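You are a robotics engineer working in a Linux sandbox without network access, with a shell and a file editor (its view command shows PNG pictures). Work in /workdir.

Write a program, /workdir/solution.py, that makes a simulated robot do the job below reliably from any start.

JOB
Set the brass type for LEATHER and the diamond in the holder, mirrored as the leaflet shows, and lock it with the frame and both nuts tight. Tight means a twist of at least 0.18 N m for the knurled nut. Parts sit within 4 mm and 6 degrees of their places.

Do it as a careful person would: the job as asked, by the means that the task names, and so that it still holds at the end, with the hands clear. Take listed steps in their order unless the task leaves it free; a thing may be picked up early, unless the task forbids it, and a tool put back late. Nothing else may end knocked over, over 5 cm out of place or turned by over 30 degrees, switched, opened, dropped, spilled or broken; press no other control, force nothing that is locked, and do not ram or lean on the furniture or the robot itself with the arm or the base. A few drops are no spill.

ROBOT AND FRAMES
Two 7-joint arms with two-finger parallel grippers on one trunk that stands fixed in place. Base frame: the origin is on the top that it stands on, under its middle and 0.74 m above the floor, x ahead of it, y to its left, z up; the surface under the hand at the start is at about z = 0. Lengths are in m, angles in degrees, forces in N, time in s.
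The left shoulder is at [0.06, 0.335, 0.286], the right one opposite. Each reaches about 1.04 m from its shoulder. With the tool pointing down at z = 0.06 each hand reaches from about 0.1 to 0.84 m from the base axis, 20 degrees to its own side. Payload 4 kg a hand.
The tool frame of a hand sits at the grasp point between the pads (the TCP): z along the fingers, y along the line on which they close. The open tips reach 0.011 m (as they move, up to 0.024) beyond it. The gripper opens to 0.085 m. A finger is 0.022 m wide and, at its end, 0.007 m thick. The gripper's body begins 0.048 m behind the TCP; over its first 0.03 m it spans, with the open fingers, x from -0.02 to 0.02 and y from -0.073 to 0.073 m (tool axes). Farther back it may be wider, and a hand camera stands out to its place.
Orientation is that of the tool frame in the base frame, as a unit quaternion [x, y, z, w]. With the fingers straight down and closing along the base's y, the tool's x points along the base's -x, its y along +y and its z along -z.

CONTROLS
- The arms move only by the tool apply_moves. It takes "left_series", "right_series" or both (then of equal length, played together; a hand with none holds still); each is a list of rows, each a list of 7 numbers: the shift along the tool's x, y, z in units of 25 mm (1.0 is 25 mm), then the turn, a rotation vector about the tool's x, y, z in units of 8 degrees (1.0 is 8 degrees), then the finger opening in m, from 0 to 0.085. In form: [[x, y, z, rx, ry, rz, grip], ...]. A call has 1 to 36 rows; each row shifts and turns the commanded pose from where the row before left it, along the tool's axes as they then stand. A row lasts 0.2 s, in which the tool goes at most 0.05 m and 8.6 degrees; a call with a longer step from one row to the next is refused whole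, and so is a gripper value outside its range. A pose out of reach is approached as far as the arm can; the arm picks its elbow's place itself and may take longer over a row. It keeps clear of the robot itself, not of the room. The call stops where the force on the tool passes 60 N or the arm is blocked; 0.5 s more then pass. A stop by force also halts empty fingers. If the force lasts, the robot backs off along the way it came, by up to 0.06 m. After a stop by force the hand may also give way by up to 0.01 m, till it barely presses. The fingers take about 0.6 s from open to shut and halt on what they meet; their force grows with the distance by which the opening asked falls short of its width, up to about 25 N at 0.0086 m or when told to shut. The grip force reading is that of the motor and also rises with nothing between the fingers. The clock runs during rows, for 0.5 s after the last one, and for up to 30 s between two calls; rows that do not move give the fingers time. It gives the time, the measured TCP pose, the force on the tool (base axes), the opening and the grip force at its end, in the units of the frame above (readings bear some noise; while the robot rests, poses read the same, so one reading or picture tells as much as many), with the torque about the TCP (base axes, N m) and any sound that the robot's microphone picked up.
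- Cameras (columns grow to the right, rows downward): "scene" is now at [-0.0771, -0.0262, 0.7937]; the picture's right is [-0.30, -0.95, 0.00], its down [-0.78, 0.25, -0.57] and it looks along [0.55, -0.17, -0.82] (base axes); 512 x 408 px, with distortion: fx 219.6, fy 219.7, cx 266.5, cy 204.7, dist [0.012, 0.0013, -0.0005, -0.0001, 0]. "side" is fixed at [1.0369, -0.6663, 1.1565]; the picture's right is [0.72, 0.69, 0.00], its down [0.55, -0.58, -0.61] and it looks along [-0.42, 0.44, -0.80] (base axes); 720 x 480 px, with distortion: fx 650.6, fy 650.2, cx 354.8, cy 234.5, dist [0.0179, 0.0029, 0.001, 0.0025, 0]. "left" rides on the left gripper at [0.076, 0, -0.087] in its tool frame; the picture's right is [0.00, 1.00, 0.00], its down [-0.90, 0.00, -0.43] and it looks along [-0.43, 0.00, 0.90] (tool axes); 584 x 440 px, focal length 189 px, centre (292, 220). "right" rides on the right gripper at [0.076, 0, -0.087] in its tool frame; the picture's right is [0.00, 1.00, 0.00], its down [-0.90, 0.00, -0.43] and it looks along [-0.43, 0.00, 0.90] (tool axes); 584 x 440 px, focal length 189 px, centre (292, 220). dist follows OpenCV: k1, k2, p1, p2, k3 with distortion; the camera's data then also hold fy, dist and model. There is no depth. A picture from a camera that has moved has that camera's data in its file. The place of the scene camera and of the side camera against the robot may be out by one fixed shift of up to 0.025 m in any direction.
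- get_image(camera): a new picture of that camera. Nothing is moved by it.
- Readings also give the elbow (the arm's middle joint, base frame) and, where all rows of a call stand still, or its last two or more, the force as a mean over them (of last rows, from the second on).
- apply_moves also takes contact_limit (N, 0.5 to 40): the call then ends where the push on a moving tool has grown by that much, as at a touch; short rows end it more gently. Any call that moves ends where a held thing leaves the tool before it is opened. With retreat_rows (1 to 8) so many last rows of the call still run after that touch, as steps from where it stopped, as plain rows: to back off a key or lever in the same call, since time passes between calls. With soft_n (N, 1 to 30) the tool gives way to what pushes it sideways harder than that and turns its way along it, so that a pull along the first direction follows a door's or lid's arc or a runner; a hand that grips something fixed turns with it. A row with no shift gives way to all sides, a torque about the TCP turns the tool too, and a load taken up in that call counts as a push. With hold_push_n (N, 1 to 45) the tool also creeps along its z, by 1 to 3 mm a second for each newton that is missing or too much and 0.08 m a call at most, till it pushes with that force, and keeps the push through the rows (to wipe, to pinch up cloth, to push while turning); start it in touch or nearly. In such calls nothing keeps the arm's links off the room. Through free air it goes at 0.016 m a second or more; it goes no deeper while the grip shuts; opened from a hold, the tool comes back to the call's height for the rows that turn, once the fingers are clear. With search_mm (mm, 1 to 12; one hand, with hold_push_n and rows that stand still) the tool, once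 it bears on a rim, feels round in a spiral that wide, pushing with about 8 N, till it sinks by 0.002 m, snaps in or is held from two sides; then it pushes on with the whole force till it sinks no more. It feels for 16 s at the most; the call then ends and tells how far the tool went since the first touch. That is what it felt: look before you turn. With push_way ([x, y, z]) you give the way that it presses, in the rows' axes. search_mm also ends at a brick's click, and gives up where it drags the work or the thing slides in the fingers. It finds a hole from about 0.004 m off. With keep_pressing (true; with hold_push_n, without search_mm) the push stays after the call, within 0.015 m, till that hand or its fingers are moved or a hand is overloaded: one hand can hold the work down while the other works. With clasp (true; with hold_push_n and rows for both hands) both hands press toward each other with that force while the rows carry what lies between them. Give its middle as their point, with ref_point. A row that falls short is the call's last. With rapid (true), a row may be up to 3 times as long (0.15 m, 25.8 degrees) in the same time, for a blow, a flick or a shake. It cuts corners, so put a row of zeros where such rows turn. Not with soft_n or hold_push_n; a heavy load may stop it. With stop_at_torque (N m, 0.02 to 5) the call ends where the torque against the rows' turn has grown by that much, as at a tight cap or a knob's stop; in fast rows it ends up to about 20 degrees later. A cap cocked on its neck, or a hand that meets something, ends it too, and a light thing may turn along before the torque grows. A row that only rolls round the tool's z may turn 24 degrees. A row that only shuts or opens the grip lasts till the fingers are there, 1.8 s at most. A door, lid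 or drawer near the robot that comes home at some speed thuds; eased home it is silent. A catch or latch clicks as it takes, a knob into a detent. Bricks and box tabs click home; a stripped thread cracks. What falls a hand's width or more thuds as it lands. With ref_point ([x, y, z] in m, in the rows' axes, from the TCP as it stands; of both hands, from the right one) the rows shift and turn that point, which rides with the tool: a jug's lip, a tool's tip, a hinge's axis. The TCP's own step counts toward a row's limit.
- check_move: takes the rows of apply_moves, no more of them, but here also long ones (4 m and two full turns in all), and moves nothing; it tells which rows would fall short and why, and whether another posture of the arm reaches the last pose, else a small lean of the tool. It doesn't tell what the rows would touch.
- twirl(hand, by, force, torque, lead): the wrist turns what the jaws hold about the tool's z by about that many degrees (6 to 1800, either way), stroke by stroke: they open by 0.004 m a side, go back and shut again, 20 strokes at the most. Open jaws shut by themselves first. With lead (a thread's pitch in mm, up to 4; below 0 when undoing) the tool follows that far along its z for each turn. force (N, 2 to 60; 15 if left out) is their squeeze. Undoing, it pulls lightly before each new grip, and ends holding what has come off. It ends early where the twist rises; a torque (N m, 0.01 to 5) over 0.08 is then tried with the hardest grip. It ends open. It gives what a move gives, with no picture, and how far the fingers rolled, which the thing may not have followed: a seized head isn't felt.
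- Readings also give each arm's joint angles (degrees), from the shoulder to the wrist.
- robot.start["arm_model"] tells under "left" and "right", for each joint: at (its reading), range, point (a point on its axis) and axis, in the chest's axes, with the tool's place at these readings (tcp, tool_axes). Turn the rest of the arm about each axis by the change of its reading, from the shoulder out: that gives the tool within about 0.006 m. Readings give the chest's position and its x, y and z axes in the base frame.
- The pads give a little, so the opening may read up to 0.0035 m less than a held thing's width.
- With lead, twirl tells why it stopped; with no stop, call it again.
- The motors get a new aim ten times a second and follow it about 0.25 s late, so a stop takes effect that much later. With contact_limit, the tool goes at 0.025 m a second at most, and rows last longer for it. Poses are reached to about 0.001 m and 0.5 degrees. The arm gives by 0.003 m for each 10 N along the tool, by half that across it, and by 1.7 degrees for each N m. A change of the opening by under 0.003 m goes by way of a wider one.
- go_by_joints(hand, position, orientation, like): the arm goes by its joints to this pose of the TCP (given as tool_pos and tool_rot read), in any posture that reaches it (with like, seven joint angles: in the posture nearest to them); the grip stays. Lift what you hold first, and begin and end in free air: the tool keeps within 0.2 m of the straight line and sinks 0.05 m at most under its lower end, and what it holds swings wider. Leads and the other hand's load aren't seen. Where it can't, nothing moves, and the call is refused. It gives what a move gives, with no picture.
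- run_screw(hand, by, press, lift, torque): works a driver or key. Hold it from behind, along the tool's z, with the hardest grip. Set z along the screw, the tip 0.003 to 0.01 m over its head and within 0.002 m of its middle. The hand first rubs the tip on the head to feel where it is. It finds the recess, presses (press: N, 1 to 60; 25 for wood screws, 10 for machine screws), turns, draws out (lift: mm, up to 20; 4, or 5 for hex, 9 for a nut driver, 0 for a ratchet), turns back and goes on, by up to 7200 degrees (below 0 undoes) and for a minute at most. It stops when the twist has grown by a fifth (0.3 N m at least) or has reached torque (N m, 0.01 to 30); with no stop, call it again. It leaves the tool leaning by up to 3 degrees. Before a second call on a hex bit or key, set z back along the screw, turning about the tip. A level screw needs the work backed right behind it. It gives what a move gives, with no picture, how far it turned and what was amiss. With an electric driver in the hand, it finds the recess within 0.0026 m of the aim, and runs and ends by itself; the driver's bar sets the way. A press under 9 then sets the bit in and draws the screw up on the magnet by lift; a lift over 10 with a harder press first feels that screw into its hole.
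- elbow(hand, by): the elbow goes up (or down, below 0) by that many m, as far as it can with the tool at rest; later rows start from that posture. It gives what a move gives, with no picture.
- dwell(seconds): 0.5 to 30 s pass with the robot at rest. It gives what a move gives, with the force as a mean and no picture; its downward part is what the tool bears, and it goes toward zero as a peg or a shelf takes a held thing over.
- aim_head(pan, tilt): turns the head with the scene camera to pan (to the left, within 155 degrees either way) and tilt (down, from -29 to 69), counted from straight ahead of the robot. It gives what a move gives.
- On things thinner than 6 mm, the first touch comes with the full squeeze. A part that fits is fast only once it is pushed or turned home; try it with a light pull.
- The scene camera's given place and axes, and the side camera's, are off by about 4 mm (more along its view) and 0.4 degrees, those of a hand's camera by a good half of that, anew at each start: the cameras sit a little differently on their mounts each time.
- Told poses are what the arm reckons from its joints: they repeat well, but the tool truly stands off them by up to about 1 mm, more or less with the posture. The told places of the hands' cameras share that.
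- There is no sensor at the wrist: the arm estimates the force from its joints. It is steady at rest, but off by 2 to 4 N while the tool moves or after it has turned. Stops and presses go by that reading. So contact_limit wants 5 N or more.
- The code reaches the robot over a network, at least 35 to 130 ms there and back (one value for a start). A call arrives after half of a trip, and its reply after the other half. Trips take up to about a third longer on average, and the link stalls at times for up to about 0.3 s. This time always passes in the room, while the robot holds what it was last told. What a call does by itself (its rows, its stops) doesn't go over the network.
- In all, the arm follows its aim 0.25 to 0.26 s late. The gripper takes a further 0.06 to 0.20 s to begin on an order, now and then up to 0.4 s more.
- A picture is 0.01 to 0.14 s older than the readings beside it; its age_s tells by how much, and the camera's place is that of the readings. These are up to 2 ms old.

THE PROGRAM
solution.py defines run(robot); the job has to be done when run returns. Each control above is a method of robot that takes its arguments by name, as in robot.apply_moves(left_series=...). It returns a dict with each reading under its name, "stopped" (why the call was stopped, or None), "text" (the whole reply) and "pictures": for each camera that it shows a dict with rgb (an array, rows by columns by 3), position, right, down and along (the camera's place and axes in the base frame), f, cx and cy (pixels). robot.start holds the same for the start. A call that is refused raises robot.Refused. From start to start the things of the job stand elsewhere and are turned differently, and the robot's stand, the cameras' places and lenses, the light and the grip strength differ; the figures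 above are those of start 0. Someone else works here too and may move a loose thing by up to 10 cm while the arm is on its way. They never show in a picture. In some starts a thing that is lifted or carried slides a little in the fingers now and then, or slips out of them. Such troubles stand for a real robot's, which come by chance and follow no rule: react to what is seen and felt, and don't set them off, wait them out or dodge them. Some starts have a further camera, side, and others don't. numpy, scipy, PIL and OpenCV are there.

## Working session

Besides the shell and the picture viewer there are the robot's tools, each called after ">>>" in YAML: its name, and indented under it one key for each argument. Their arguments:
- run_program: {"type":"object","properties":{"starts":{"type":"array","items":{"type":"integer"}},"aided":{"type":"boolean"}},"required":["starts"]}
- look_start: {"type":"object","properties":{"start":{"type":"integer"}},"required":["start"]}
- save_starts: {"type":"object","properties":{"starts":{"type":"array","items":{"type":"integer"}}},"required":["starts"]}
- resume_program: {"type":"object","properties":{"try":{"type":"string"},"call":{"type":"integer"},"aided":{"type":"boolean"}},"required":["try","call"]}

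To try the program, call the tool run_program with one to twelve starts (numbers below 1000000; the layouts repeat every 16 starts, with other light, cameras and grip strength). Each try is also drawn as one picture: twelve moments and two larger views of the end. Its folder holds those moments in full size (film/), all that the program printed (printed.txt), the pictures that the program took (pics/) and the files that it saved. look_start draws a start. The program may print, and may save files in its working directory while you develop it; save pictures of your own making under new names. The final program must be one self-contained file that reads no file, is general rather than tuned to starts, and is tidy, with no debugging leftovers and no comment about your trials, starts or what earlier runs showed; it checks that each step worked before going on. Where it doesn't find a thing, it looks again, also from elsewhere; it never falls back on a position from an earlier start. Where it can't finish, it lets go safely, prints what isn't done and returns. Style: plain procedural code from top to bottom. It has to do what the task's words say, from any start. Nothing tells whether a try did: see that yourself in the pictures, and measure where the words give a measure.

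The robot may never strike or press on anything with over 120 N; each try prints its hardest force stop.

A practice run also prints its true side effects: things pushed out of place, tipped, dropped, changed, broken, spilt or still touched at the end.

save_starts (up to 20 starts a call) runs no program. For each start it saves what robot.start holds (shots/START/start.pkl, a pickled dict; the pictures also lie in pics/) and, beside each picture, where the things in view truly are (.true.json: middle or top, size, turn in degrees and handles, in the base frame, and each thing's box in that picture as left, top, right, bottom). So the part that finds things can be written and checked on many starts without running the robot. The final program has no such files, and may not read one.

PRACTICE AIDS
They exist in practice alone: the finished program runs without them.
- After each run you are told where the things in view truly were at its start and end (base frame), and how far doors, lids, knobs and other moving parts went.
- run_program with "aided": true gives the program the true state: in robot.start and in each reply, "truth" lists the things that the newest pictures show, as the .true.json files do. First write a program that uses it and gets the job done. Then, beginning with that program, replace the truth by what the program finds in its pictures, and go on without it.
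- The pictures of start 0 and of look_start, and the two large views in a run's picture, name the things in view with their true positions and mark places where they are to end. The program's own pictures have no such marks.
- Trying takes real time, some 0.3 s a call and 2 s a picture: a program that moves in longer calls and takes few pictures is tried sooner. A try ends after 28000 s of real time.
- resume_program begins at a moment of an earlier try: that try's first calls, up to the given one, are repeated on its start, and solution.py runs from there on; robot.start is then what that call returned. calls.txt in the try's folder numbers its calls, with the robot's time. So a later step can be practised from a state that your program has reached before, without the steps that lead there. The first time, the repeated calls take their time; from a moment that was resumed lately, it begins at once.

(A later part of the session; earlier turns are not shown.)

```bash
cd /workdir; wc -l src/*; cat build.sh
```

```text
   81 src/10_head.py
  109 src/20_model.py
   34 src/25_hand.py
  125 src/30_pictures.py
  175 src/40_arms.py
   87 src/45_moves.py
  116 src/50_edges.py
  189 src/55_brass.py
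   31 src/60_room.py
  202 src/65_looking.py
  201 src/70_grasps.py
  204 src/80_handling.py
  161 src/90_main.py
 1715 total
#!/bin/bash
# usage: build.sh [dev files...]   (no args: the final program)
cd /workdir
cat src/*.py "$@" > solution.py
python3 -m py_compile solution.py && wc -l solution.py
```

```bash
cd /workdir; cat src/10_head* src/20_model* src/25_hand* src/30_pictures*
```

```text
"""Set a mirrored line of brass type in its holder and lock it with the frame and two nuts.

Lengths are in metres and angles in degrees. A pose is a pair (position, rotation matrix).
"""
import itertools
from types import SimpleNamespace

import cv2
import numpy as np
from scipy.ndimage import map_coordinates
from scipy.optimize import least_squares
from scipy.spatial.transform import Rotation

cv2.setNumThreads(1)

X, Y, Z = np.eye(3)
HANDS = ("left", "right")
OTHER = {"left": "right", "right": "left"}
ON_THE_LEVEL, ANY_WAY = (0, 1, 5), (0, 1, 2, 3, 4, 5)


# ---------------------------------------------------------------- geometry

def turn(axis, degrees):
    """Rotation matrices about one axis, for one angle or for an array of angles."""
    angle = np.radians(np.asarray(degrees, float))[..., None, None]
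    cross = np.cross(np.eye(3), axis)
    return np.eye(3) + np.sin(angle) * cross + (1 - np.cos(angle)) * (cross @ cross)


def unit(vector):
    return vector / (np.linalg.norm(vector, axis=-1, keepdims=True) + 1e-12)


def place(pose, points):
    """Points given in the frame of a pose, in the frame that the pose is given in."""
    return np.asarray(points, float) @ pose[1].T + pose[0]


def local(pose, points):
    return (np.asarray(points, float) - pose[0]) @ pose[1]


def compose(outer, inner):
    return place(outer, inner[0]), outer[1] @ inner[1]


def inverse(pose):
    return -pose[0] @ pose[1], pose[1].T


def shifted(pose, shift):
    return pose[0] + shift, pose[1]


def changed(pose, freedoms, values):
    """A pose shifted (mm) and turned (degrees) in those of its own six freedoms that are named."""
    change = np.zeros(6)
    change[list(freedoms)] = values
    return compose(pose, (change[:3] / 1000, Rotation.from_rotvec(change[3:], degrees=True).as_matrix()))


def flat_pose(x, y, z, yaw):
    return np.array([x, y, z], float), turn(Z, yaw)


def angle_between(first, second):
    return np.degrees(Rotation.from_matrix(first.T @ second).magnitude())


def corners(xs, ys, zs):
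    return np.array(list(itertools.product(xs, ys, zs)), float)


def tool_down(yaw, lean=0):
    """The tool pointing down, its camera toward yaw; a lean above 0 lifts the camera's side."""
    return turn(Z, yaw) @ turn(Y, -lean) @ turn(X, 180)


def yaw_of(axes):
    return np.degrees(np.arctan2(axes[1, 0], axes[0, 0]))


# ---------------------------------------------------------------- the things of the job

# The frame of a loose part is at its middle; a type's letter faces +z and stands toward +y.
LINE, SPARES = "LEATHERD", "FN"
TYPE_WIDTHS = {"L": 0.015, "E": 0.016, "A": 0.020, "T": 0.017, "H": 0.019, "R": 0.021, "D": 0.013,
               "F": 0.014, "N": 0.022}
NAMES = {**{letter: "letter " + letter for letter in TYPE_WIDTHS}, "D": "diamond", "frame": "frame", "nut": "nut"}
FOOT_DEPTH, BODY_DEPTH = 0.025, 0.019
SLOT_END, STUDS, BOARD_TOP = 0.0703, (-0.1055, 0.1055), 0.009
# The mirrored letters, and the diamond D, as lines through points of a square from -1 to 1.
STROKES = {"L": [[(1, 1), (1, -1), (-1, -1)]],
           "E": [[(-1, 1), (1, 1), (1, -1), (-1, -1)], [(1, 0), (-0.5, 0)]],
           "A": [[(-1, -1), (0, 1), (1, -1)], [(-0.55, -0.36), (0.55, -0.36)]],
           "T": [[(-1, 1), (1, 1)], [(0, 1), (0, -1)]],
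           "H": [[(-1, -1), (-1, 1)], [(1, -1), (1, 1)], [(-1, 0), (1, 0)]],
           "R": [[(1, -1), (1, 1), (-0.3, 1), (-0.9, 0.62), (-0.88, 0.25), (-0.3, 0), (1, 0)],
                 [(0, 0), (-0.97, -1)]],
           "D": [[(0, 0.8), (0.95, 0), (0, -0.8), (-0.95, 0), (0, 0.8)]],
           "F": [[(-1, 1), (1, 1), (1, -1)], [(1, 0), (-0.5, 0)]],
           "N": [[(1, -1), (1, 1), (-1, -1), (-1, 1)]]}
# Paints say: belongs to the part, belongs to its face, is bright there. A nut's face is the hole with its rim.
BRASS, PLATE, LETTER = (255, 0, 0), (255, 255, 0), (255, 255, 255)


def type_shapes(letter):
    """A type as convex shapes in drawing order: (corners, paint, side along z from which it shows)."""
    half = TYPE_WIDTHS[letter] / 2
    shapes = [(corners((-half, half), (-FOOT_DEPTH / 2, FOOT_DEPTH / 2), (-0.012, -0.0052)), BRASS, 0),
              (corners((-half, half), (-BODY_DEPTH / 2, BODY_DEPTH / 2), (-0.012, 0.0108)), BRASS, 0),
              (corners((0.0008 - half, half - 0.0008), (-0.0087, 0.0087), [0.011]), PLATE, 1)]
    for stroke in STROKES[letter]:
        for start, end in itertools.pairwise(np.array(stroke) * [half - 0.003, 0.0065]):
            way = turn(Z, np.degrees(np.arctan2(*(end - start)[::-1])))
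            bar = corners((-0.0011, np.linalg.norm(end - start) + 0.0011), (-0.0013, 0.0013), (0.011, 0.012))
            shapes.append((place((np.append(start, 0), way), bar), LETTER, 1))
    return shapes


def disc(radius, *heights):
    return np.vstack([turn(Z, np.arange(0, 360, 20)) @ (radius, 0, height) for height in heights])


SHAPES = {letter: type_shapes(letter) for letter in TYPE_WIDTHS}
SHAPES["nut"] = [(disc(0.013, -0.0005, 0.0115), BRASS, 0), (disc(0.0085, -0.0115, 0.0), BRASS, 0),
                 *[(disc(radius, side * 0.0115), paint, side) for side in (1, -1)
                   for radius, paint in ((0.0065, LETTER), (0.0031, PLATE))]]
OUTLINES = {kind: np.vstack([shapes[0][0], shapes[1][0]]) for kind, shapes in SHAPES.items()}
OUTLINES["frame"] = corners((-0.122, 0.122), (-0.022, 0.022), (-0.0025, 0.0025))
# The ways in which a type lies, and those in which a nut comes to rest.
TYPE_RESTS = [turn(Y, 90), turn(Y, -90), turn(X, 100), turn(X, -100), turn(X, 180)]
NUT_RESTS = [np.eye(3), turn(X, 180), turn(X, 90), turn(X, 68)]


def line_seats():
    """Each type with its pose in the holder's frame: the line runs toward -x."""
    widths = np.array([TYPE_WIDTHS[letter] for letter in LINE])
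    middles = SLOT_END - np.cumsum(widths + 0.0003) + widths / 2
    middles[[0, -1]] += -0.001, 0.0006
    return [(letter, flat_pose(x, 0, 0.036, 0)) for letter, x in zip(LINE, middles)]


# The parts in the order of setting, and the least turn after which a part is as before.
SEATS = line_seats() + [("frame", flat_pose(0, 0, 0.0345, 0))] + [("nut", flat_pose(x, 0, 0.048, 0)) for x in STUDS]
PERIODS = {**dict.fromkeys(TYPE_WIDTHS, 360), "H": 180, "N": 180, "D": 180, "frame": 180, "nut": 1}


def aligned(kind, pose, axes):
    """Of the poses that are all the same to a part, the one that is turned least from some axes."""
    return changed(pose, [5], -PERIODS[kind] * round(yaw_of(axes.T @ pose[1]) / PERIODS[kind]))


def sits_in(kind, pose, seat):
    return np.linalg.norm(pose[0] - seat[0]) < 0.0035 and angle_between(aligned(kind, pose, seat[1])[1], seat[1]) < 5


def rim(half_length, half_width, height, wall, side=1):
    """Points on the upper edge of a block (side 1) or of a recess (side -1): place, way the wall faces, its height."""
    along = np.linspace(-half_length + 0.004, half_length - 0.004, int(half_length / 0.004))
    across = np.linspace(-half_width + 0.003, half_width - 0.003, 7)
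    return np.array([(x, sign * half_width, height, 0, sign * side, 0, wall) for sign in (1, -1) for x in along]
                    + [(sign * half_length, y, height, sign * side, 0, 0, wall) for sign in (1, -1) for y in across])


HOLDER_EDGES = np.vstack([rim(0.125, 0.024, 0.031, 0.007), rim(SLOT_END, 0.0134, 0.031, 0.007, -1),
                          rim(0.135, 0.040, 0.010, 0.010)[:-14]])
FRAME_EDGES = np.vstack([rim(0.122, 0.022, 0.0025, 0.005), rim(0.0708, 0.0107, 0.0025, 0.005, -1)])
FRAME_RIMS = np.array([rim(0.122, 0.022, height, 0)[:, :3] for height in (0.0025, -0.0025)])

# Patterns by which the larger things are found: layers of (material, height, rectangles).
# The frame may lie at any height, so its layers have none.
HOLDER_PATTERN = [
    ("pale", 0.031, [(-0.122, 0.122, -0.021, 0.021)]),
    ("brown", 0.010, [(-0.13, 0.13, 0.028, 0.039), (-0.13, 0.13, -0.039, -0.028)]),
    ("table", 0.0, [(-0.14, 0.14, 0.046, 0.07), (-0.14, 0.14, -0.07, -0.046)]),
    ("table", 0.0, [(0.141, 0.16, 0.018, 0.04), (0.141, 0.16, -0.04, -0.018),
                    (-0.16, -0.141, 0.018, 0.04), (-0.16, -0.141, -0.04, -0.018)])]
LEAFLET_PATTERN = [
    ("table", 0.0, [(-0.21, 0.21, -0.03, -0.004)]),
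    ("pale", 0.010, [(-0.205, 0.205, 0.001, 0.010)]),
    ("dark", 0.040, [(0.085, 0.18, 0.015, 0.026), (-0.047, 0.047, 0.017, 0.028)]),
    ("pale", 0.075, [(-0.18, 0.19, 0.035, 0.042)])]
FRAME_PATTERN = [
    ("slate", [(-0.12, -0.08, -0.02, 0.02)]), ("slate", [(0.08, 0.12, -0.02, 0.02)]),
    ("slate", [(-0.08, 0.08, 0.012, 0.021), (-0.08, 0.08, -0.021, -0.012)]),
    ("not slate", [(-0.06, 0.06, -0.005, 0.005)]),
    ("not slate", [(-0.12, 0.12, 0.03, 0.045)]), ("not slate", [(-0.12, 0.12, -0.045, -0.03)]),
    ("not slate", [(0.126, 0.145, -0.02, 0.02), (-0.145, -0.126, -0.02, 0.02)])]


# ---------------------------------------------------------------- the hand

CAMERA_MOUNT = np.array([0.0758, 0.0, -0.0871]), turn(Y, -25.48) @ turn(Z, 90)
WIDE_OPEN = 0.085


def tip_reach(opening):
    """How far the fingertips stand beyond the TCP; they swing forward as they shut."""
    return 0.024 - 0.94 * (0.057 - np.sqrt(0.057 ** 2 - (opening / 2 - 0.005) ** 2))


def hand_hulls(opening):
    """Convex point clouds, in the tool frame, that cover the fingers and their links."""
    tip, inner = tip_reach(opening), opening / 2
    pad = corners((-0.011, 0.011), (inner, inner + 0.007), [tip])
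    root = corners((-0.012, 0.012), (inner, inner + 0.015), [tip - 0.037])
    knee = corners((-0.019, 0.019), (inner - 0.002, inner + 0.030), [tip - 0.047])
    body = corners((-0.02, 0.02), (0.0, 0.058 + 0.18 * opening), (-0.05, -0.075))
    half = [np.vstack([pad, root]), np.vstack([root, knee]), np.vstack([knee, body])]
    return half + [cloud * [1, -1, 1] for cloud in half]


def hand_balls(opening):
    """Balls (x, y, z, radius), in the tool frame, that stand for the hand among obstacles."""
    tip, inner = tip_reach(opening), opening / 2
    finger = [(x, inner + y * (0.007 + 0.2 * back), tip - back, 0)
              for x in (-0.011, 0, 0.011) for y in (0, 1) for back in (0, 0.009, 0.018, 0.028)]
    finger += [(x, inner + 0.014, tip - 0.047, 0.015) for x in (-0.007, 0.007)]
    finger += [(0, 0.040 + 0.18 * opening, -0.06, 0.022), (0, 0.018, -0.068, 0.024)]
    body = [(0, 0, -0.11, 0.048), (-0.04, 0, -0.1, 0.032), (0.05, 0, -0.1, 0.025), (0.084, 0, -0.1, 0.024),
            (0.055, 0, -0.15, 0.04)]
    return np.vstack([finger, np.array(finger) * [1, -1, 1, 1], body])


# ---------------------------------------------------------------- pictures

def project(view, points):
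    """Pixel places (column, row) of points; those behind the camera land far outside."""
    seen = local(view["pose"], points)
    depth = np.maximum(seen[..., 2], 1e-3)
    x, y = seen[..., 0] / depth, seen[..., 1] / depth
    bend = 1 + view["bend"] * np.minimum(x * x + y * y, 9)
    pixels = np.stack([x, y], -1) * (view["f"] * bend)[..., None] + view["centre"]
    return np.where(seen[..., 2:] > 1e-3, np.clip(pixels, -9000, 9000), -9000)


def on_plane(view, pixels, height):
    """The points at a given height that pixels of a hand camera look at."""
    slopes = (np.asarray(pixels) - view["centre"]) / view["f"]
    rays = np.concatenate([slopes, np.ones_like(slopes[..., :1])], -1) @ view["pose"][1].T
    return view["pose"][0] + rays * (height - view["pose"][0][2]) / np.minimum(rays[..., 2:], -1e-3)


def sample(image, pixels, outside=0):
    pixels = pixels.astype(np.float32)
    return cv2.remap(image, pixels[..., 0], pixels[..., 1], cv2.INTER_LINEAR, borderValue=outside)


def hull_mask(view, clouds, grow):
    """The pixels that some of the convex point clouds cover, widened by grow pixels."""
    mask = np.zeros(view["rgb"].shape[:2], np.uint8)
    for cloud in clouds:
        pixels = project(view, cloud)
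        if pixels.min() > -9000:
            cv2.fillConvexPoly(mask, cv2.convexHull(np.round(pixels).astype(np.int32)), 1)
    return cv2.dilate(mask, np.ones((2 * grow + 1, 2 * grow + 1), np.uint8)) > 0


def log_colours(rgb):
    """Redness, blueness and brightness, as logarithms."""
    level = np.log(np.asarray(rgb, np.float32) + 8)
    return np.stack([level[..., 0] - level[..., 1], level[..., 2] - level[..., 1], level[..., 1]], -1)


def make_view(picture, camera_error=np.zeros(6)):
    """A picture with its camera's pose, corrected for the error of its mount."""
    axes = Rotation.from_matrix(np.array([picture["right"], picture["down"], picture["along"]]).T)
    told = np.array(picture["position"], float), axes.as_matrix()
    return {"rgb": picture["rgb"].astype(np.float32), "told": told, "pose": changed(told, ANY_WAY, camera_error),
            "f": picture["f"], "centre": np.array([picture["cx"], picture["cy"]]) - 0.5,
            "bend": picture.get("dist", [0])[0], "free": np.ones(picture["rgb"].shape[:2], bool)}


def table_colour(view, known=None):
    """The log colour of the pale green table top in a view, near a known one if that is given."""
    colours = log_colours(view["rgb"][::3, ::3][view["free"][::3, ::3]])
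    green = -(colours[:, 0] + colours[:, 1]) / 2
    if known is None:
        likely = (green > 0.065) & (green < 0.2) & (np.abs(colours[:, 0]) < 0.13) & (colours[:, 2] > 4.5)
    else:
        likely = (np.abs(colours - known) < [0.04, 0.05, 0.7]).all(1)
    if likely.sum() < 500:
        return known if known is not None else log_colours([172, 170, 138])
    return np.median(colours[likely], 0)


def ramp(value, zero, one):
    return np.clip((value - zero) / (one - zero), 0, 1).astype(np.float32)


def materials(view):
    """For each material, how much each pixel looks like it (0 to 1)."""
    if "materials" in view:
        return view["materials"]
    red, blue, bright = np.moveaxis(log_colours(cv2.GaussianBlur(view["rgb"], (0, 0), 0.7)) - view["table"], -1, 0)
    plain = ramp(np.abs(red), 0.10, 0.05) * ramp(bright, -0.9, -0.6)
    slate = ramp(bright, -0.15, -0.4) * ramp(blue - red, 0.15, 0.25)
    view["materials"] = {
        "table": plain * ramp(np.abs(blue), 0.08, 0.04),
        "pale": plain * ramp(blue, 0.04, 0.08),
        "dark": ramp(bright, -0.3, -0.75),
        "brown": ramp(bright, -0.3, -0.7) * ramp(red, 0.04, 0.12) * ramp(blue, -0.1, 0.0),
        "slate": slate,
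        "not slate": 1 - slate,
        "wood": ramp(red, 0.08, 0.15) * ramp(blue, -0.03, -0.1) * ramp(blue, -0.5, -0.38),
        "brass": ramp(1 - np.exp(blue) - 0.8 * np.clip(red, 0, 0.21), 0.06, 0.32) * ramp(red, -0.12, -0.02)}
    return view["materials"]


def top_view(views, material, height, cells):
    """The mean look of a material over a level grid, and how many views show each cell."""
    total = count = np.zeros(cells.shape[:2])
    for view in views:
        pixels = project(view, cells + height * Z)
        shown = sample(view["free"].astype(np.float32), pixels)
        total, count = total + shown * sample(materials(view)[material], pixels), count + shown
    return total / np.maximum(count, 1e-3), count


def level_grid(centre, half, step):
    ticks = np.arange(-round(half / step), round(half / step) + 1) * step
    return np.stack(np.meshgrid(centre[0] + ticks, centre[1] + ticks, [0.0]), -1)[:, :, 0]


def match_pattern(views, pattern, centre, half, step, yaws):
    """The best (score, x, y, yaw) for a pattern of level patches of materials near a centre.

    Each layer of the pattern is (material, height, rectangles); a rectangle is (x0, x1, y0, y1).
    """
    reach = max(np.abs(rectangles).max() for _, _, rectangles in pattern) * 1.15
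    cells, window = level_grid(centre, half + reach, step), level_grid((0, 0), reach, step)
    margin = len(window) // 2
    layers = []
    for material, height, rectangles in pattern:
        likeness, count = top_view(views, material, height, cells)
        layers.append((np.where(count > 0.5, likeness, 0.3).astype(np.float32), rectangles))
    best = (-1.0, 0.0, 0.0, 0.0)
    for yaw in yaws:
        x, y, _ = np.moveaxis(window @ turn(Z, yaw), -1, 0)
        score = 1
        for likeness, rectangles in layers:
            kernel = sum(ramp(np.minimum(np.minimum(x - x0, x1 - x), np.minimum(y - y0, y1 - y)), -step / 2, step / 2)
                         for x0, x1, y0, y1 in rectangles)
            score = score * (cv2.matchTemplate(likeness, kernel / kernel.sum(), cv2.TM_CCORR) + 0.05)
        row, column = np.unravel_index(score.argmax(), score.shape)
        best = max(best, (float(score.max()) ** (1 / len(layers)), *cells[row + margin, column + margin, :2], yaw))
    return best
```

```bash
cd /workdir; cat src/40_arms* src/45_moves* src/50_edges*
```

```text
# ---------------------------------------------------------------- the arms and what is in their way

SHOULDERS = {"left": np.array([0.06, 0.335, 0.2856]), "right": np.array([0.06, -0.335, 0.2856])}
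JOINT_SIGNS = {"left": np.array([-1, 1, 1, 1, 1, 1, 1]), "right": np.array([1, 1, -1, 1, -1, 1, -1])}
JOINT_LOW = np.array([-160, -110, -140, 14, -140, -110, -165])
JOINT_HIGH = np.array([160, 110, 140, 139, 140, 110, 165])
JOINT_LEVERS = np.array([0.9, 0.9, 0.6, 0.6, 0.3, 0.35, 0.12])
UPPER_ARM, FOREARM, WRIST_TO_TCP = 0.4208, 0.3143, 0.3095
SWIVELS = np.arange(-70, 71, 10)
ARM_GAP, TRAVEL_GAP = 0.02, 0.015


def arm_pose(hand, joints):
    """The elbow, the wrist and the tool's pose for joint angles, or for an array of them."""
    angles = np.moveaxis(joints * JOINT_SIGNS[hand], -1, 0)
    axes = turn(Z, angles[0]) @ turn(Y, angles[1])
    elbow = SHOULDERS[hand] + UPPER_ARM * axes[..., 2]
    axes = axes @ turn(Z, angles[2]) @ turn(Y, angles[3])
    wrist = elbow + FOREARM * axes[..., 2]
    axes = axes @ turn(Z, angles[4]) @ turn(Y, angles[5]) @ turn(Z, angles[6] + 180)
    return elbow, wrist, (wrist + WRIST_TO_TCP * axes[..., 2], axes)


def bearing(direction, sign):
    """The turns about z and then y that point the z axis along each direction."""
    return (np.degrees(np.arctan2(sign * direction[:, 1], sign * direction[:, 0])),
            sign * np.degrees(np.arccos(np.clip(direction[:, 2], -1, 1))))


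def postures(hand, pose):
    """The joint angles for a tool pose, a row for each branch and swivel of the elbow, and which are usable."""
    span = pose[0] - WRIST_TO_TCP * pose[1][:, 2] - SHOULDERS[hand]
    length, along = np.linalg.norm(span), unit(span)
    up = unit(Z - along * along[2])
    foot = (UPPER_ARM ** 2 - FOREARM ** 2 + length ** 2) / (2 * length)
    upper = foot * along + np.sqrt(max(UPPER_ARM ** 2 - foot ** 2, 0)) * (turn(along, SWIVELS) @ up)
    branches = []
    for shoulder_sign, wrist_sign in itertools.product((1, -1), repeat=2):
        first, second = bearing(unit(upper), shoulder_sign)
        axes = turn(Z, first) @ turn(Y, second)
        third, fourth = bearing(np.einsum("nji,nj->ni", axes, unit(span - upper)), 1)
        rest = np.swapaxes(axes @ turn(Z, third) @ turn(Y, fourth), 1, 2) @ pose[1]
        fifth, sixth = bearing(rest[:, :, 2], wrist_sign)
        seventh = np.degrees(np.arctan2(-wrist_sign * rest[:, 2, 1], wrist_sign * rest[:, 2, 0]))
        branches.append(np.stack([first, second, third, fourth, fifth, sixth, seventh], 1))
    joints = np.vstack(branches) * JOINT_SIGNS[hand]
    return joints, ((joints > JOINT_LOW) & (joints < JOINT_HIGH)).all(1)


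def block(pose, low, high):
    """An obstacle: a box between two corners in the frame of a pose."""
    return place(pose, (np.array(low) + high) / 2), pose[1], (np.array(high) - low) / 2, 0.0


def rod(start, end, radius):
    """An obstacle: all that lies within a radius of a line."""
    start, end = np.array(start, float), np.array(end, float)
    axes = Rotation.align_vectors([end - start], [Z])[0].as_matrix()
    return (start + end) / 2, axes, Z * np.linalg.norm(end - start) / 2, radius


BASE = flat_pose(0, 0, 0, 0)
HEADROOM = block(BASE, (-3, -3, -1), (3, 3, 0.035))


def gaps(points, radii, obstacles):
    """For each group of balls (the last axis but one), the least distance to the obstacles."""
    centres, axes, halves, roundings = (np.array(column, np.float32) for column in zip(*obstacles))
    inside = points.astype(np.float32) @ np.hstack(axes) - np.einsum("ni,nij->nj", centres, axes).ravel()
    x, y, z = np.moveaxis((np.abs(inside) - halves.ravel()).reshape(*points.shape[:-1], -1, 3), -1, 0)
    outside = np.sqrt(np.maximum(x, 0) ** 2 + np.maximum(y, 0) ** 2 + np.maximum(z, 0) ** 2)
    distance = outside + np.minimum(np.maximum(np.maximum(x, y), z), 0) - roundings
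    return (distance.min(-1) - radii).min(-1)


def robot_obstacles(hand, other_joints):
    """The mast, the feet of both arms and the whole of the other arm."""
    other = OTHER[hand]
    elbow, wrist, tool = arm_pose(other, other_joints)
    return [rod((0, 0, -0.05), (0, 0, 0.02), 0.048), rod((0, 0, 0.09), (-0.2, 0, 0.8), 0.025),
            block(BASE, (-0.037, -0.037, 0), (0.037, 0.037, 0.085)),
            block(BASE, (-0.125, -0.027, 0.08), (0.075, 0.027, 0.11)), rod((-0.2, 0, 0.8), (-0.08, 0, 0.8), 0.09),
            rod(SHOULDERS[hand] * [1, 1, 0], SHOULDERS[hand], 0.052),
            rod(SHOULDERS[other] * [1, 1, 0], SHOULDERS[other], 0.065),
            rod(SHOULDERS[other], elbow, 0.07), rod(elbow, wrist, 0.065),
            rod(wrist, place(tool, (0, 0, -0.1)), 0.06), block(tool, (-0.065, -0.08, -0.18), (0.105, 0.08, 0.025))]


def obstacles_for(job, hand, ignore=None, other_joints=None):
    """All that is in the way of an arm, the table first; the other arm counts as parked unless it is given."""
    parts = [block(part.pose, OUTLINES[part.kind].min(0), OUTLINES[part.kind].max(0))
             for part in job.parts if part is not ignore and not part.held]
    other_joints = job.parking[OTHER[hand]] if other_joints is None else other_joints
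    return job.room + job.boards + parts + robot_obstacles(hand, other_joints)


def arm_gaps(hand, joints, obstacles):
    elbow, wrist, tool = arm_pose(hand, joints)
    links = [(SHOULDERS[hand], elbow, (0.45, 0.6, 0.75, 0.9, 1)), (elbow, wrist, (0.2, 0.4, 0.6, 0.8, 1)),
             (wrist, tool[0], (0.18, 0.36, 0.5))]
    points = np.stack([start + (end - start) * share for start, end, shares in links for share in shares], -2)
    return gaps(points, np.array([0.058] * 4 + [0.066] + [0.055] * 5 + [0.045] * 3), obstacles)


def hand_gaps(tool, balls, obstacles):
    return gaps(balls[:, :3] @ np.swapaxes(tool[1], -1, -2) + tool[0][..., None, :], balls[:, 3], obstacles)


def best_posture(hand, now, poses, obstacles):
    """The (cost, joint angles) at the first pose from which the arm passes through the others, or None."""
    first, usable = postures(hand, poses[0])
    cost = np.tile(np.abs(SWIVELS), 4) / 40 + np.abs(first - now).max(1) / 100
    previous = first
    for pose in poses:
        joints, fits = postures(hand, pose)
        usable &= fits & (np.abs(joints - previous).max(1) < 45)
        if not usable.any():
            return None
        gap = arm_gaps(hand, joints[usable], obstacles)
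        cost[usable] += 2 * ramp(gap, 0.07, ARM_GAP) / len(poses)
        cost += 3 * ramp(np.minimum(joints - JOINT_LOW, JOINT_HIGH - joints).min(1), 20, 0) / len(poses)
        cost += 2 * ramp(np.abs(joints[:, 5]), 25, 0) / len(poses)
        usable[usable] = gap > ARM_GAP
        previous = joints
    best = np.where(usable, cost, np.inf).argmin()
    return (cost[best], first[best]) if usable[best] else None


def exposure(job, hand, joints):
    """How high up, and how far out toward the table's edge, a held part would be in some postures."""
    where = local(job.holder, arm_pose(hand, joints)[2][0])
    return np.maximum(where[..., 2] - 0.12, 0) + np.maximum((np.abs(where[..., :2]) - [0.5, 0.22]).max(-1), 0)


def find_route(job, hand, goal):
    """Postures, the goal last, between which the joints can turn evenly with nothing in the way, or None.

    A part is carried as low, and as far from the table's edge, as may be.
    """
    start, obstacles = joints_of(job, hand), obstacles_for(job, hand, None, joints_of(job, OTHER[hand]))
    balls = np.vstack([hand_balls(job.reading[hand + "_width"]), job.load[hand]])

    def room(joints):
        tool = arm_pose(hand, joints)[2]
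        return np.stack([arm_gaps(hand, joints, obstacles), hand_gaps(tool, balls, obstacles),
                         hand_gaps(tool, balls, [HEADROOM])], -1)

    def free(first, second):
        way = np.linspace(first, second, int(np.radians(np.abs(second - first)) @ JOINT_LEVERS / 0.025) + 3)
        return (room(way[1::5]) > least).all() and (room(way) > least).all()

    def cost(first, second):
        turns = np.abs(second - first).max(-1)
        risk = exposure(job, hand, np.linspace(first, second, 6)).max(0) if len(job.load[hand]) else 0
        return turns + 20 * (turns > 0) + 600 * risk

    least = np.minimum(TRAVEL_GAP, room(np.array([start, goal])).min(0) - 0.003)
    if free(start, goal):
        return [goal]
    draw = np.random.default_rng(0)
    vias = list(start + draw.uniform(0, 1, (150, 1)) * (goal - start)
                + draw.normal(0, 1, (150, 7)) * draw.uniform(3, 45, (150, 1)))
    for end, rise in itertools.product((start, (start + goal) / 2, goal), (0.03, 0.06, 0.1, 0.15, 0.3)):
        joints, usable = postures(hand, shifted(arm_pose(hand, end)[2], rise * Z))
        vias += sorted(joints[usable], key=lambda via: np.abs(via - end).sum())[:1]
    vias = np.clip(vias, JOINT_LOW, JOINT_HIGH)
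    vias = vias[room(vias).min(1) > TRAVEL_GAP]
    leaving, arriving = vias[[free(start, via) for via in vias]], vias[[free(via, goal) for via in vias]]
    costs = cost(start, leaving)[:, None] + cost(leaving[:, None], arriving) + cost(arriving, goal)
    for row, column in zip(*np.unravel_index(np.argsort(costs.ravel())[:300], costs.shape)):
        if free(leaving[row], arriving[column]):
            return [leaving[row], arriving[column], goal]
    return None


# ---------------------------------------------------------------- moving

NO_LOAD = np.zeros((0, 4))


def joints_of(job, hand):
    return np.array(job.reading[hand + "_joint angles"], float)


def tool_pose(job, hand):
    return (np.array(job.reading[hand + "_tool_pos"], float),
            Rotation.from_quat(job.reading[hand + "_tool_rot"]).as_matrix())


def take_reading(job, hand, reply, aim):
    """Keep a reply and the pose that later rows start from; True if the call ran to its end."""
    job.reading = reply
    job.aim[hand] = tool_pose(job, hand) if reply["stopped"] or aim is None else aim
    return not reply["stopped"]


def glide(job, hand, pose, step=0.02, **options):
    """Move the tool along a straight line; True if nothing stopped it."""
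    start = job.aim[hand]
    spin = Rotation.from_matrix(start[1].T @ pose[1]).as_rotvec(degrees=True)
    count = min(int(max(np.linalg.norm(pose[0] - start[0]) / step, np.linalg.norm(spin) / 6)) + 1, 36)
    axes = start[1] @ Rotation.from_rotvec(np.outer(np.arange(count) / count, spin), degrees=True).as_matrix()
    rows = [[*shift, *(spin / count / 8), job.grip[hand]] for shift in (pose[0] - start[0]) @ axes / count / 0.025]
    reply = job.robot.apply_moves(**{hand + "_series": np.array(rows).tolist()}, **options)
    return take_reading(job, hand, reply, pose)


def set_grip(job, hand, opening):
    """Open or shut the fingers and give the opening that they come to."""
    job.grip[hand] = float(np.clip(opening, 0, WIDE_OPEN))
    glide(job, hand, job.aim[hand])
    return job.reading[hand + "_width"]


def swing(job, hand, joints, halvings=4):
    """Turn the joints evenly to a posture, in halves where the tool would stray or the robot refuses; True if there."""
    start, pose = joints_of(job, hand), arm_pose(hand, joints)[2]
    way = arm_pose(hand, np.linspace(start, joints, 15))[2][0]
    line = np.linspace(way[0], way[-1], 15)
    if not halvings or np.linalg.norm(way - line, axis=1).max() < 0.12 and way[:, 2].min() > line[:, 2].min() - 0.025:
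        try:
            reply = job.robot.go_by_joints(hand=hand, position=pose[0].tolist(), like=joints.tolist(),
                                           orientation=Rotation.from_matrix(pose[1]).as_quat().tolist())
            return take_reading(job, hand, reply, pose)
        except job.robot.Refused:
            if not halvings:
                return glide(job, hand, pose, 0.01)
    return swing(job, hand, (start + joints) / 2, halvings - 1) and swing(job, hand, joints, halvings - 1)


def travel(job, hand, goal):
    """Take the arm through free air to a posture; True if it got there."""
    route = find_route(job, hand, goal)
    return bool(route) and all(np.abs(via - joints_of(job, hand)).max() < 0.5 or swing(job, hand, via) for via in route)


def parking_posture(hand, room):
    """The arm raised over its own foot, out of the other arm's way."""
    choices = np.array([[first, 10, 0, 45, 0, 40, 0] for first in range(-30, 31, 10)], float)
    return choices[(np.minimum(arm_gaps(hand, choices, room), 0.045) - 1e-4 * np.abs(choices[:, 0])).argmax()]


def park(job, hand):
    return np.abs(joints_of(job, hand) - job.parking[hand]).max() < 10 or travel(job, hand, job.parking[hand])


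def go(job, hand, joints):
    """Park the other arm and take this one to a posture; True if both got there."""
    return park(job, OTHER[hand]) and travel(job, hand, joints)


def go_to_best(job, hand, choices):
    """Take the hand to the start of the cheapest of some (cost, poses) in free air; gives the poses, or None."""
    obstacles, balls, found = obstacles_for(job, hand), hand_balls(WIDE_OPEN), []
    for cost, poses in choices:
        if all(hand_gaps(pose, balls, obstacles + [HEADROOM]) > TRAVEL_GAP for pose in poses):
            posture = best_posture(hand, joints_of(job, hand), poses, obstacles)
            found += [(cost + posture[0], posture[1], poses)] if posture else []
    found.sort(key=lambda each: each[0])
    return next((poses for _, joints, poses in found[:3] if go(job, hand, joints)), None)


# ---------------------------------------------------------------- fitting the holder and the frame by their edges

def edge_pixels(view, pose, edges):
    """Where a model's edge points fall, the direction across each edge, and which of them are plain to see."""
    points, facing, drop = place(pose, edges[:, :3]), edges[:, 3:6] @ pose[1].T, edges[:, 6:]
    pixels = project(view, points)
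    along = unit(project(view, points + 1e-4 * np.cross(pose[1][:, 2], facing)) - pixels)
    across = along[:, ::-1] * [1, -1]
    wall = np.abs(((project(view, points - drop * pose[1][:, 2]) - pixels) * across).sum(1))
    wall_shows = ((view["pose"][0] - points) * facing).sum(1) > 0
    clear = sample(view["free"].astype(np.float32), pixels[None] + np.multiply.outer([-4, 0, 4], across)).min(0) > 0.99
    return pixels, across, clear & (~wall_shows | (wall > 3))


def search_edges(view, pose, edges, reach):
    """The level pose, within reach mm of a guess, at which the model's edges meet the most contrast."""
    grey = cv2.GaussianBlur(np.log(view["rgb"].mean(2) + 30), (0, 0), 1.0)
    slope = np.dstack(np.gradient(grey)[::-1]) * view["free"][..., None]
    ticks = np.arange(-reach, reach + 0.1, 0.7) / 1000
    shifts = corners(ticks, ticks, [0]) @ pose[1].T
    best = (-1, pose)
    for yaw in np.arange(-reach, reach + 0.1, 1.2) / 3:
        turned = changed(pose, [5], yaw)
        across = edge_pixels(view, turned, edges)[1]
        contrast = sample(slope, project(view, place(turned, edges[:, :3]) + shifts[:, None]), (0, 0))
        score = np.sqrt(np.minimum(np.abs((contrast * across).sum(2)), 0.12)).sum(1)
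        best = max(best, (score.max(), shifted(turned, shifts[score.argmax()])), key=lambda pair: pair[0])
    return best[1]


def measure_edges(view, pose, edges, reach):
    """The model's edge points that show within reach pixels: (points, where they show, direction across)."""
    pixels, across, clear = edge_pixels(view, pose, edges)
    steps = np.arange(-reach - 0.75, reach + 0.76, 0.25)
    line = pixels[:, None] + steps[:, None] * across[:, None]
    smooth = cv2.GaussianBlur(view["rgb"], (0, 0), 0.6)
    profile = sum(sample(smooth, line + side * across[:, None, ::-1] * [1, -1]) for side in (-1.5, -0.5, 0.5, 1.5)) / 4
    contrast = np.linalg.norm(profile[:, 4:] - profile[:, :-4], axis=2)
    peak = contrast.argmax(1)
    weights = np.maximum(contrast - 0.6 * contrast.max(1, keepdims=True), 0)
    weights *= np.abs(np.arange(contrast.shape[1]) - peak[:, None]) <= 4
    offset = weights @ steps[2:-2] / (weights.sum(1) + 1e-9)
    found = clear & (contrast.max(1) > 8) & (peak > 0) & (peak < contrast.shape[1] - 1)
    return edges[found, :3], (pixels + offset[:, None] * across)[found], across[found], clear.sum()


def edge_errors(view, pose, measured):
    return ((project(view, place(pose, measured[0])) - measured[1]) * measured[2]).sum(1)


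def fit_edges(views, pose, edges, freedoms, reaches=(3, 2, 1.5)):
    """The pose that lays a model's edges on those in the views, and the share of them that agree."""
    for reach in reaches:
        measured = [measure_edges(view, pose, edges, reach) for view in views]

        def errors(values):
            moved = changed(pose, freedoms, values)
            return np.concatenate([edge_errors(view, moved, each) for view, each in zip(views, measured)]
                                  + [0.03 * values])

        fit = least_squares(errors, np.zeros(len(freedoms)), loss="cauchy", f_scale=reach / 5)
        pose = changed(pose, freedoms, fit.x)
    return pose, (np.abs(fit.fun[:-len(freedoms)]) < 0.6).sum() / max(sum(each[3] for each in measured), 30)


def fit_camera(views, holder):
    """The holder's pose and the error of the hand camera's mount, from several views of the holder."""
    guesses = [search_edges(view, holder, HOLDER_EDGES, 12) for view in views]
    guesses = [fit_edges([view], guess, HOLDER_EDGES, (0, 1, 2, 5))[0] for view, guess in zip(views, guesses)]
    for reach in (2, 2, 1.5):
        measured = [measure_edges(view, guess, HOLDER_EDGES, reach) for view, guess in zip(views, guesses)]

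        def errors(values):
            moved = changed(holder, ON_THE_LEVEL, values[:3])
            cameras = [dict(view, pose=changed(view["told"], ANY_WAY, values[3:])) for view in views]
            return np.concatenate([edge_errors(camera, moved, each) for camera, each in zip(cameras, measured)]
                                  + [values[3:] * np.repeat([0.1, 1.0], 3)])

        fit = least_squares(errors, np.zeros(9), loss="soft_l1", f_scale=0.3)
        for view in views:
            view["pose"] = changed(view["told"], ANY_WAY, fit.x[3:])
        guesses = [changed(holder, ON_THE_LEVEL, fit.x[:3])] * len(views)
    return guesses[0], fit.x[3:], (np.abs(fit.fun) < 0.7).sum() / max(sum(each[3] for each in measured), 100)


def slate_depth(view, pose):
    """How far each pixel lies inside the slate-coloured patch, its window filled, about a pose of the frame."""
    near = hull_mask(view, [place(pose, OUTLINES["frame"])], 25)
    patch = ((materials(view)["slate"] > 0.5) & view["free"] & near).astype(np.uint8)
    patch = cv2.morphologyEx(patch, cv2.MORPH_OPEN, np.ones((3, 3), np.uint8))
    patch = cv2.morphologyEx(np.pad(patch, 40), cv2.MORPH_CLOSE, np.ones((61, 61), np.uint8))[40:-40, 40:-40]
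    depth = cv2.distanceTransform(patch, cv2.DIST_L2, 0) - cv2.distanceTransform(1 - patch, cv2.DIST_L2, 0)
    return cv2.GaussianBlur(depth - 0.5 * np.sign(depth), (0, 0), 1)


def fit_outline(views, pose, freedoms):
    """The pose that lays the frame's outline on that of its colour in the views, and the share of it that agrees.

    The coloured patch may be a little narrower all round than the frame.
    """
    depths = [slate_depth(view, pose) for view in views]
    frees = [cv2.erode(view["free"].astype(np.float32), np.ones((7, 7)), borderValue=0) for view in views]
    for tolerance in (8, 2, 0.5):
        shown = [sample(free, project(view, place(pose, FRAME_RIMS))).min(0) > 0.99 for view, free in zip(views, frees)]

        def errors(values):
            rims = place(changed(pose, freedoms, values[1:]), FRAME_RIMS)
            inside = [map_coordinates(depth, project(view, rims).T[::-1], float, order=1, mode="nearest").min(1)[clear]
                      for view, depth, clear in zip(views, depths, shown)]
            return np.concatenate([np.concatenate(inside) + 1 - values[0], 3 * values[:1], 0.03 * values[1:]])

        fit = least_squares(errors, np.zeros(len(freedoms) + 1), loss="cauchy", f_scale=tolerance)
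        pose = changed(pose, freedoms, fit.x[1:])
    return pose, (np.abs(fit.fun[:-len(fit.x)]) < 1.2).sum() / max(np.sum(shown), 30)
```

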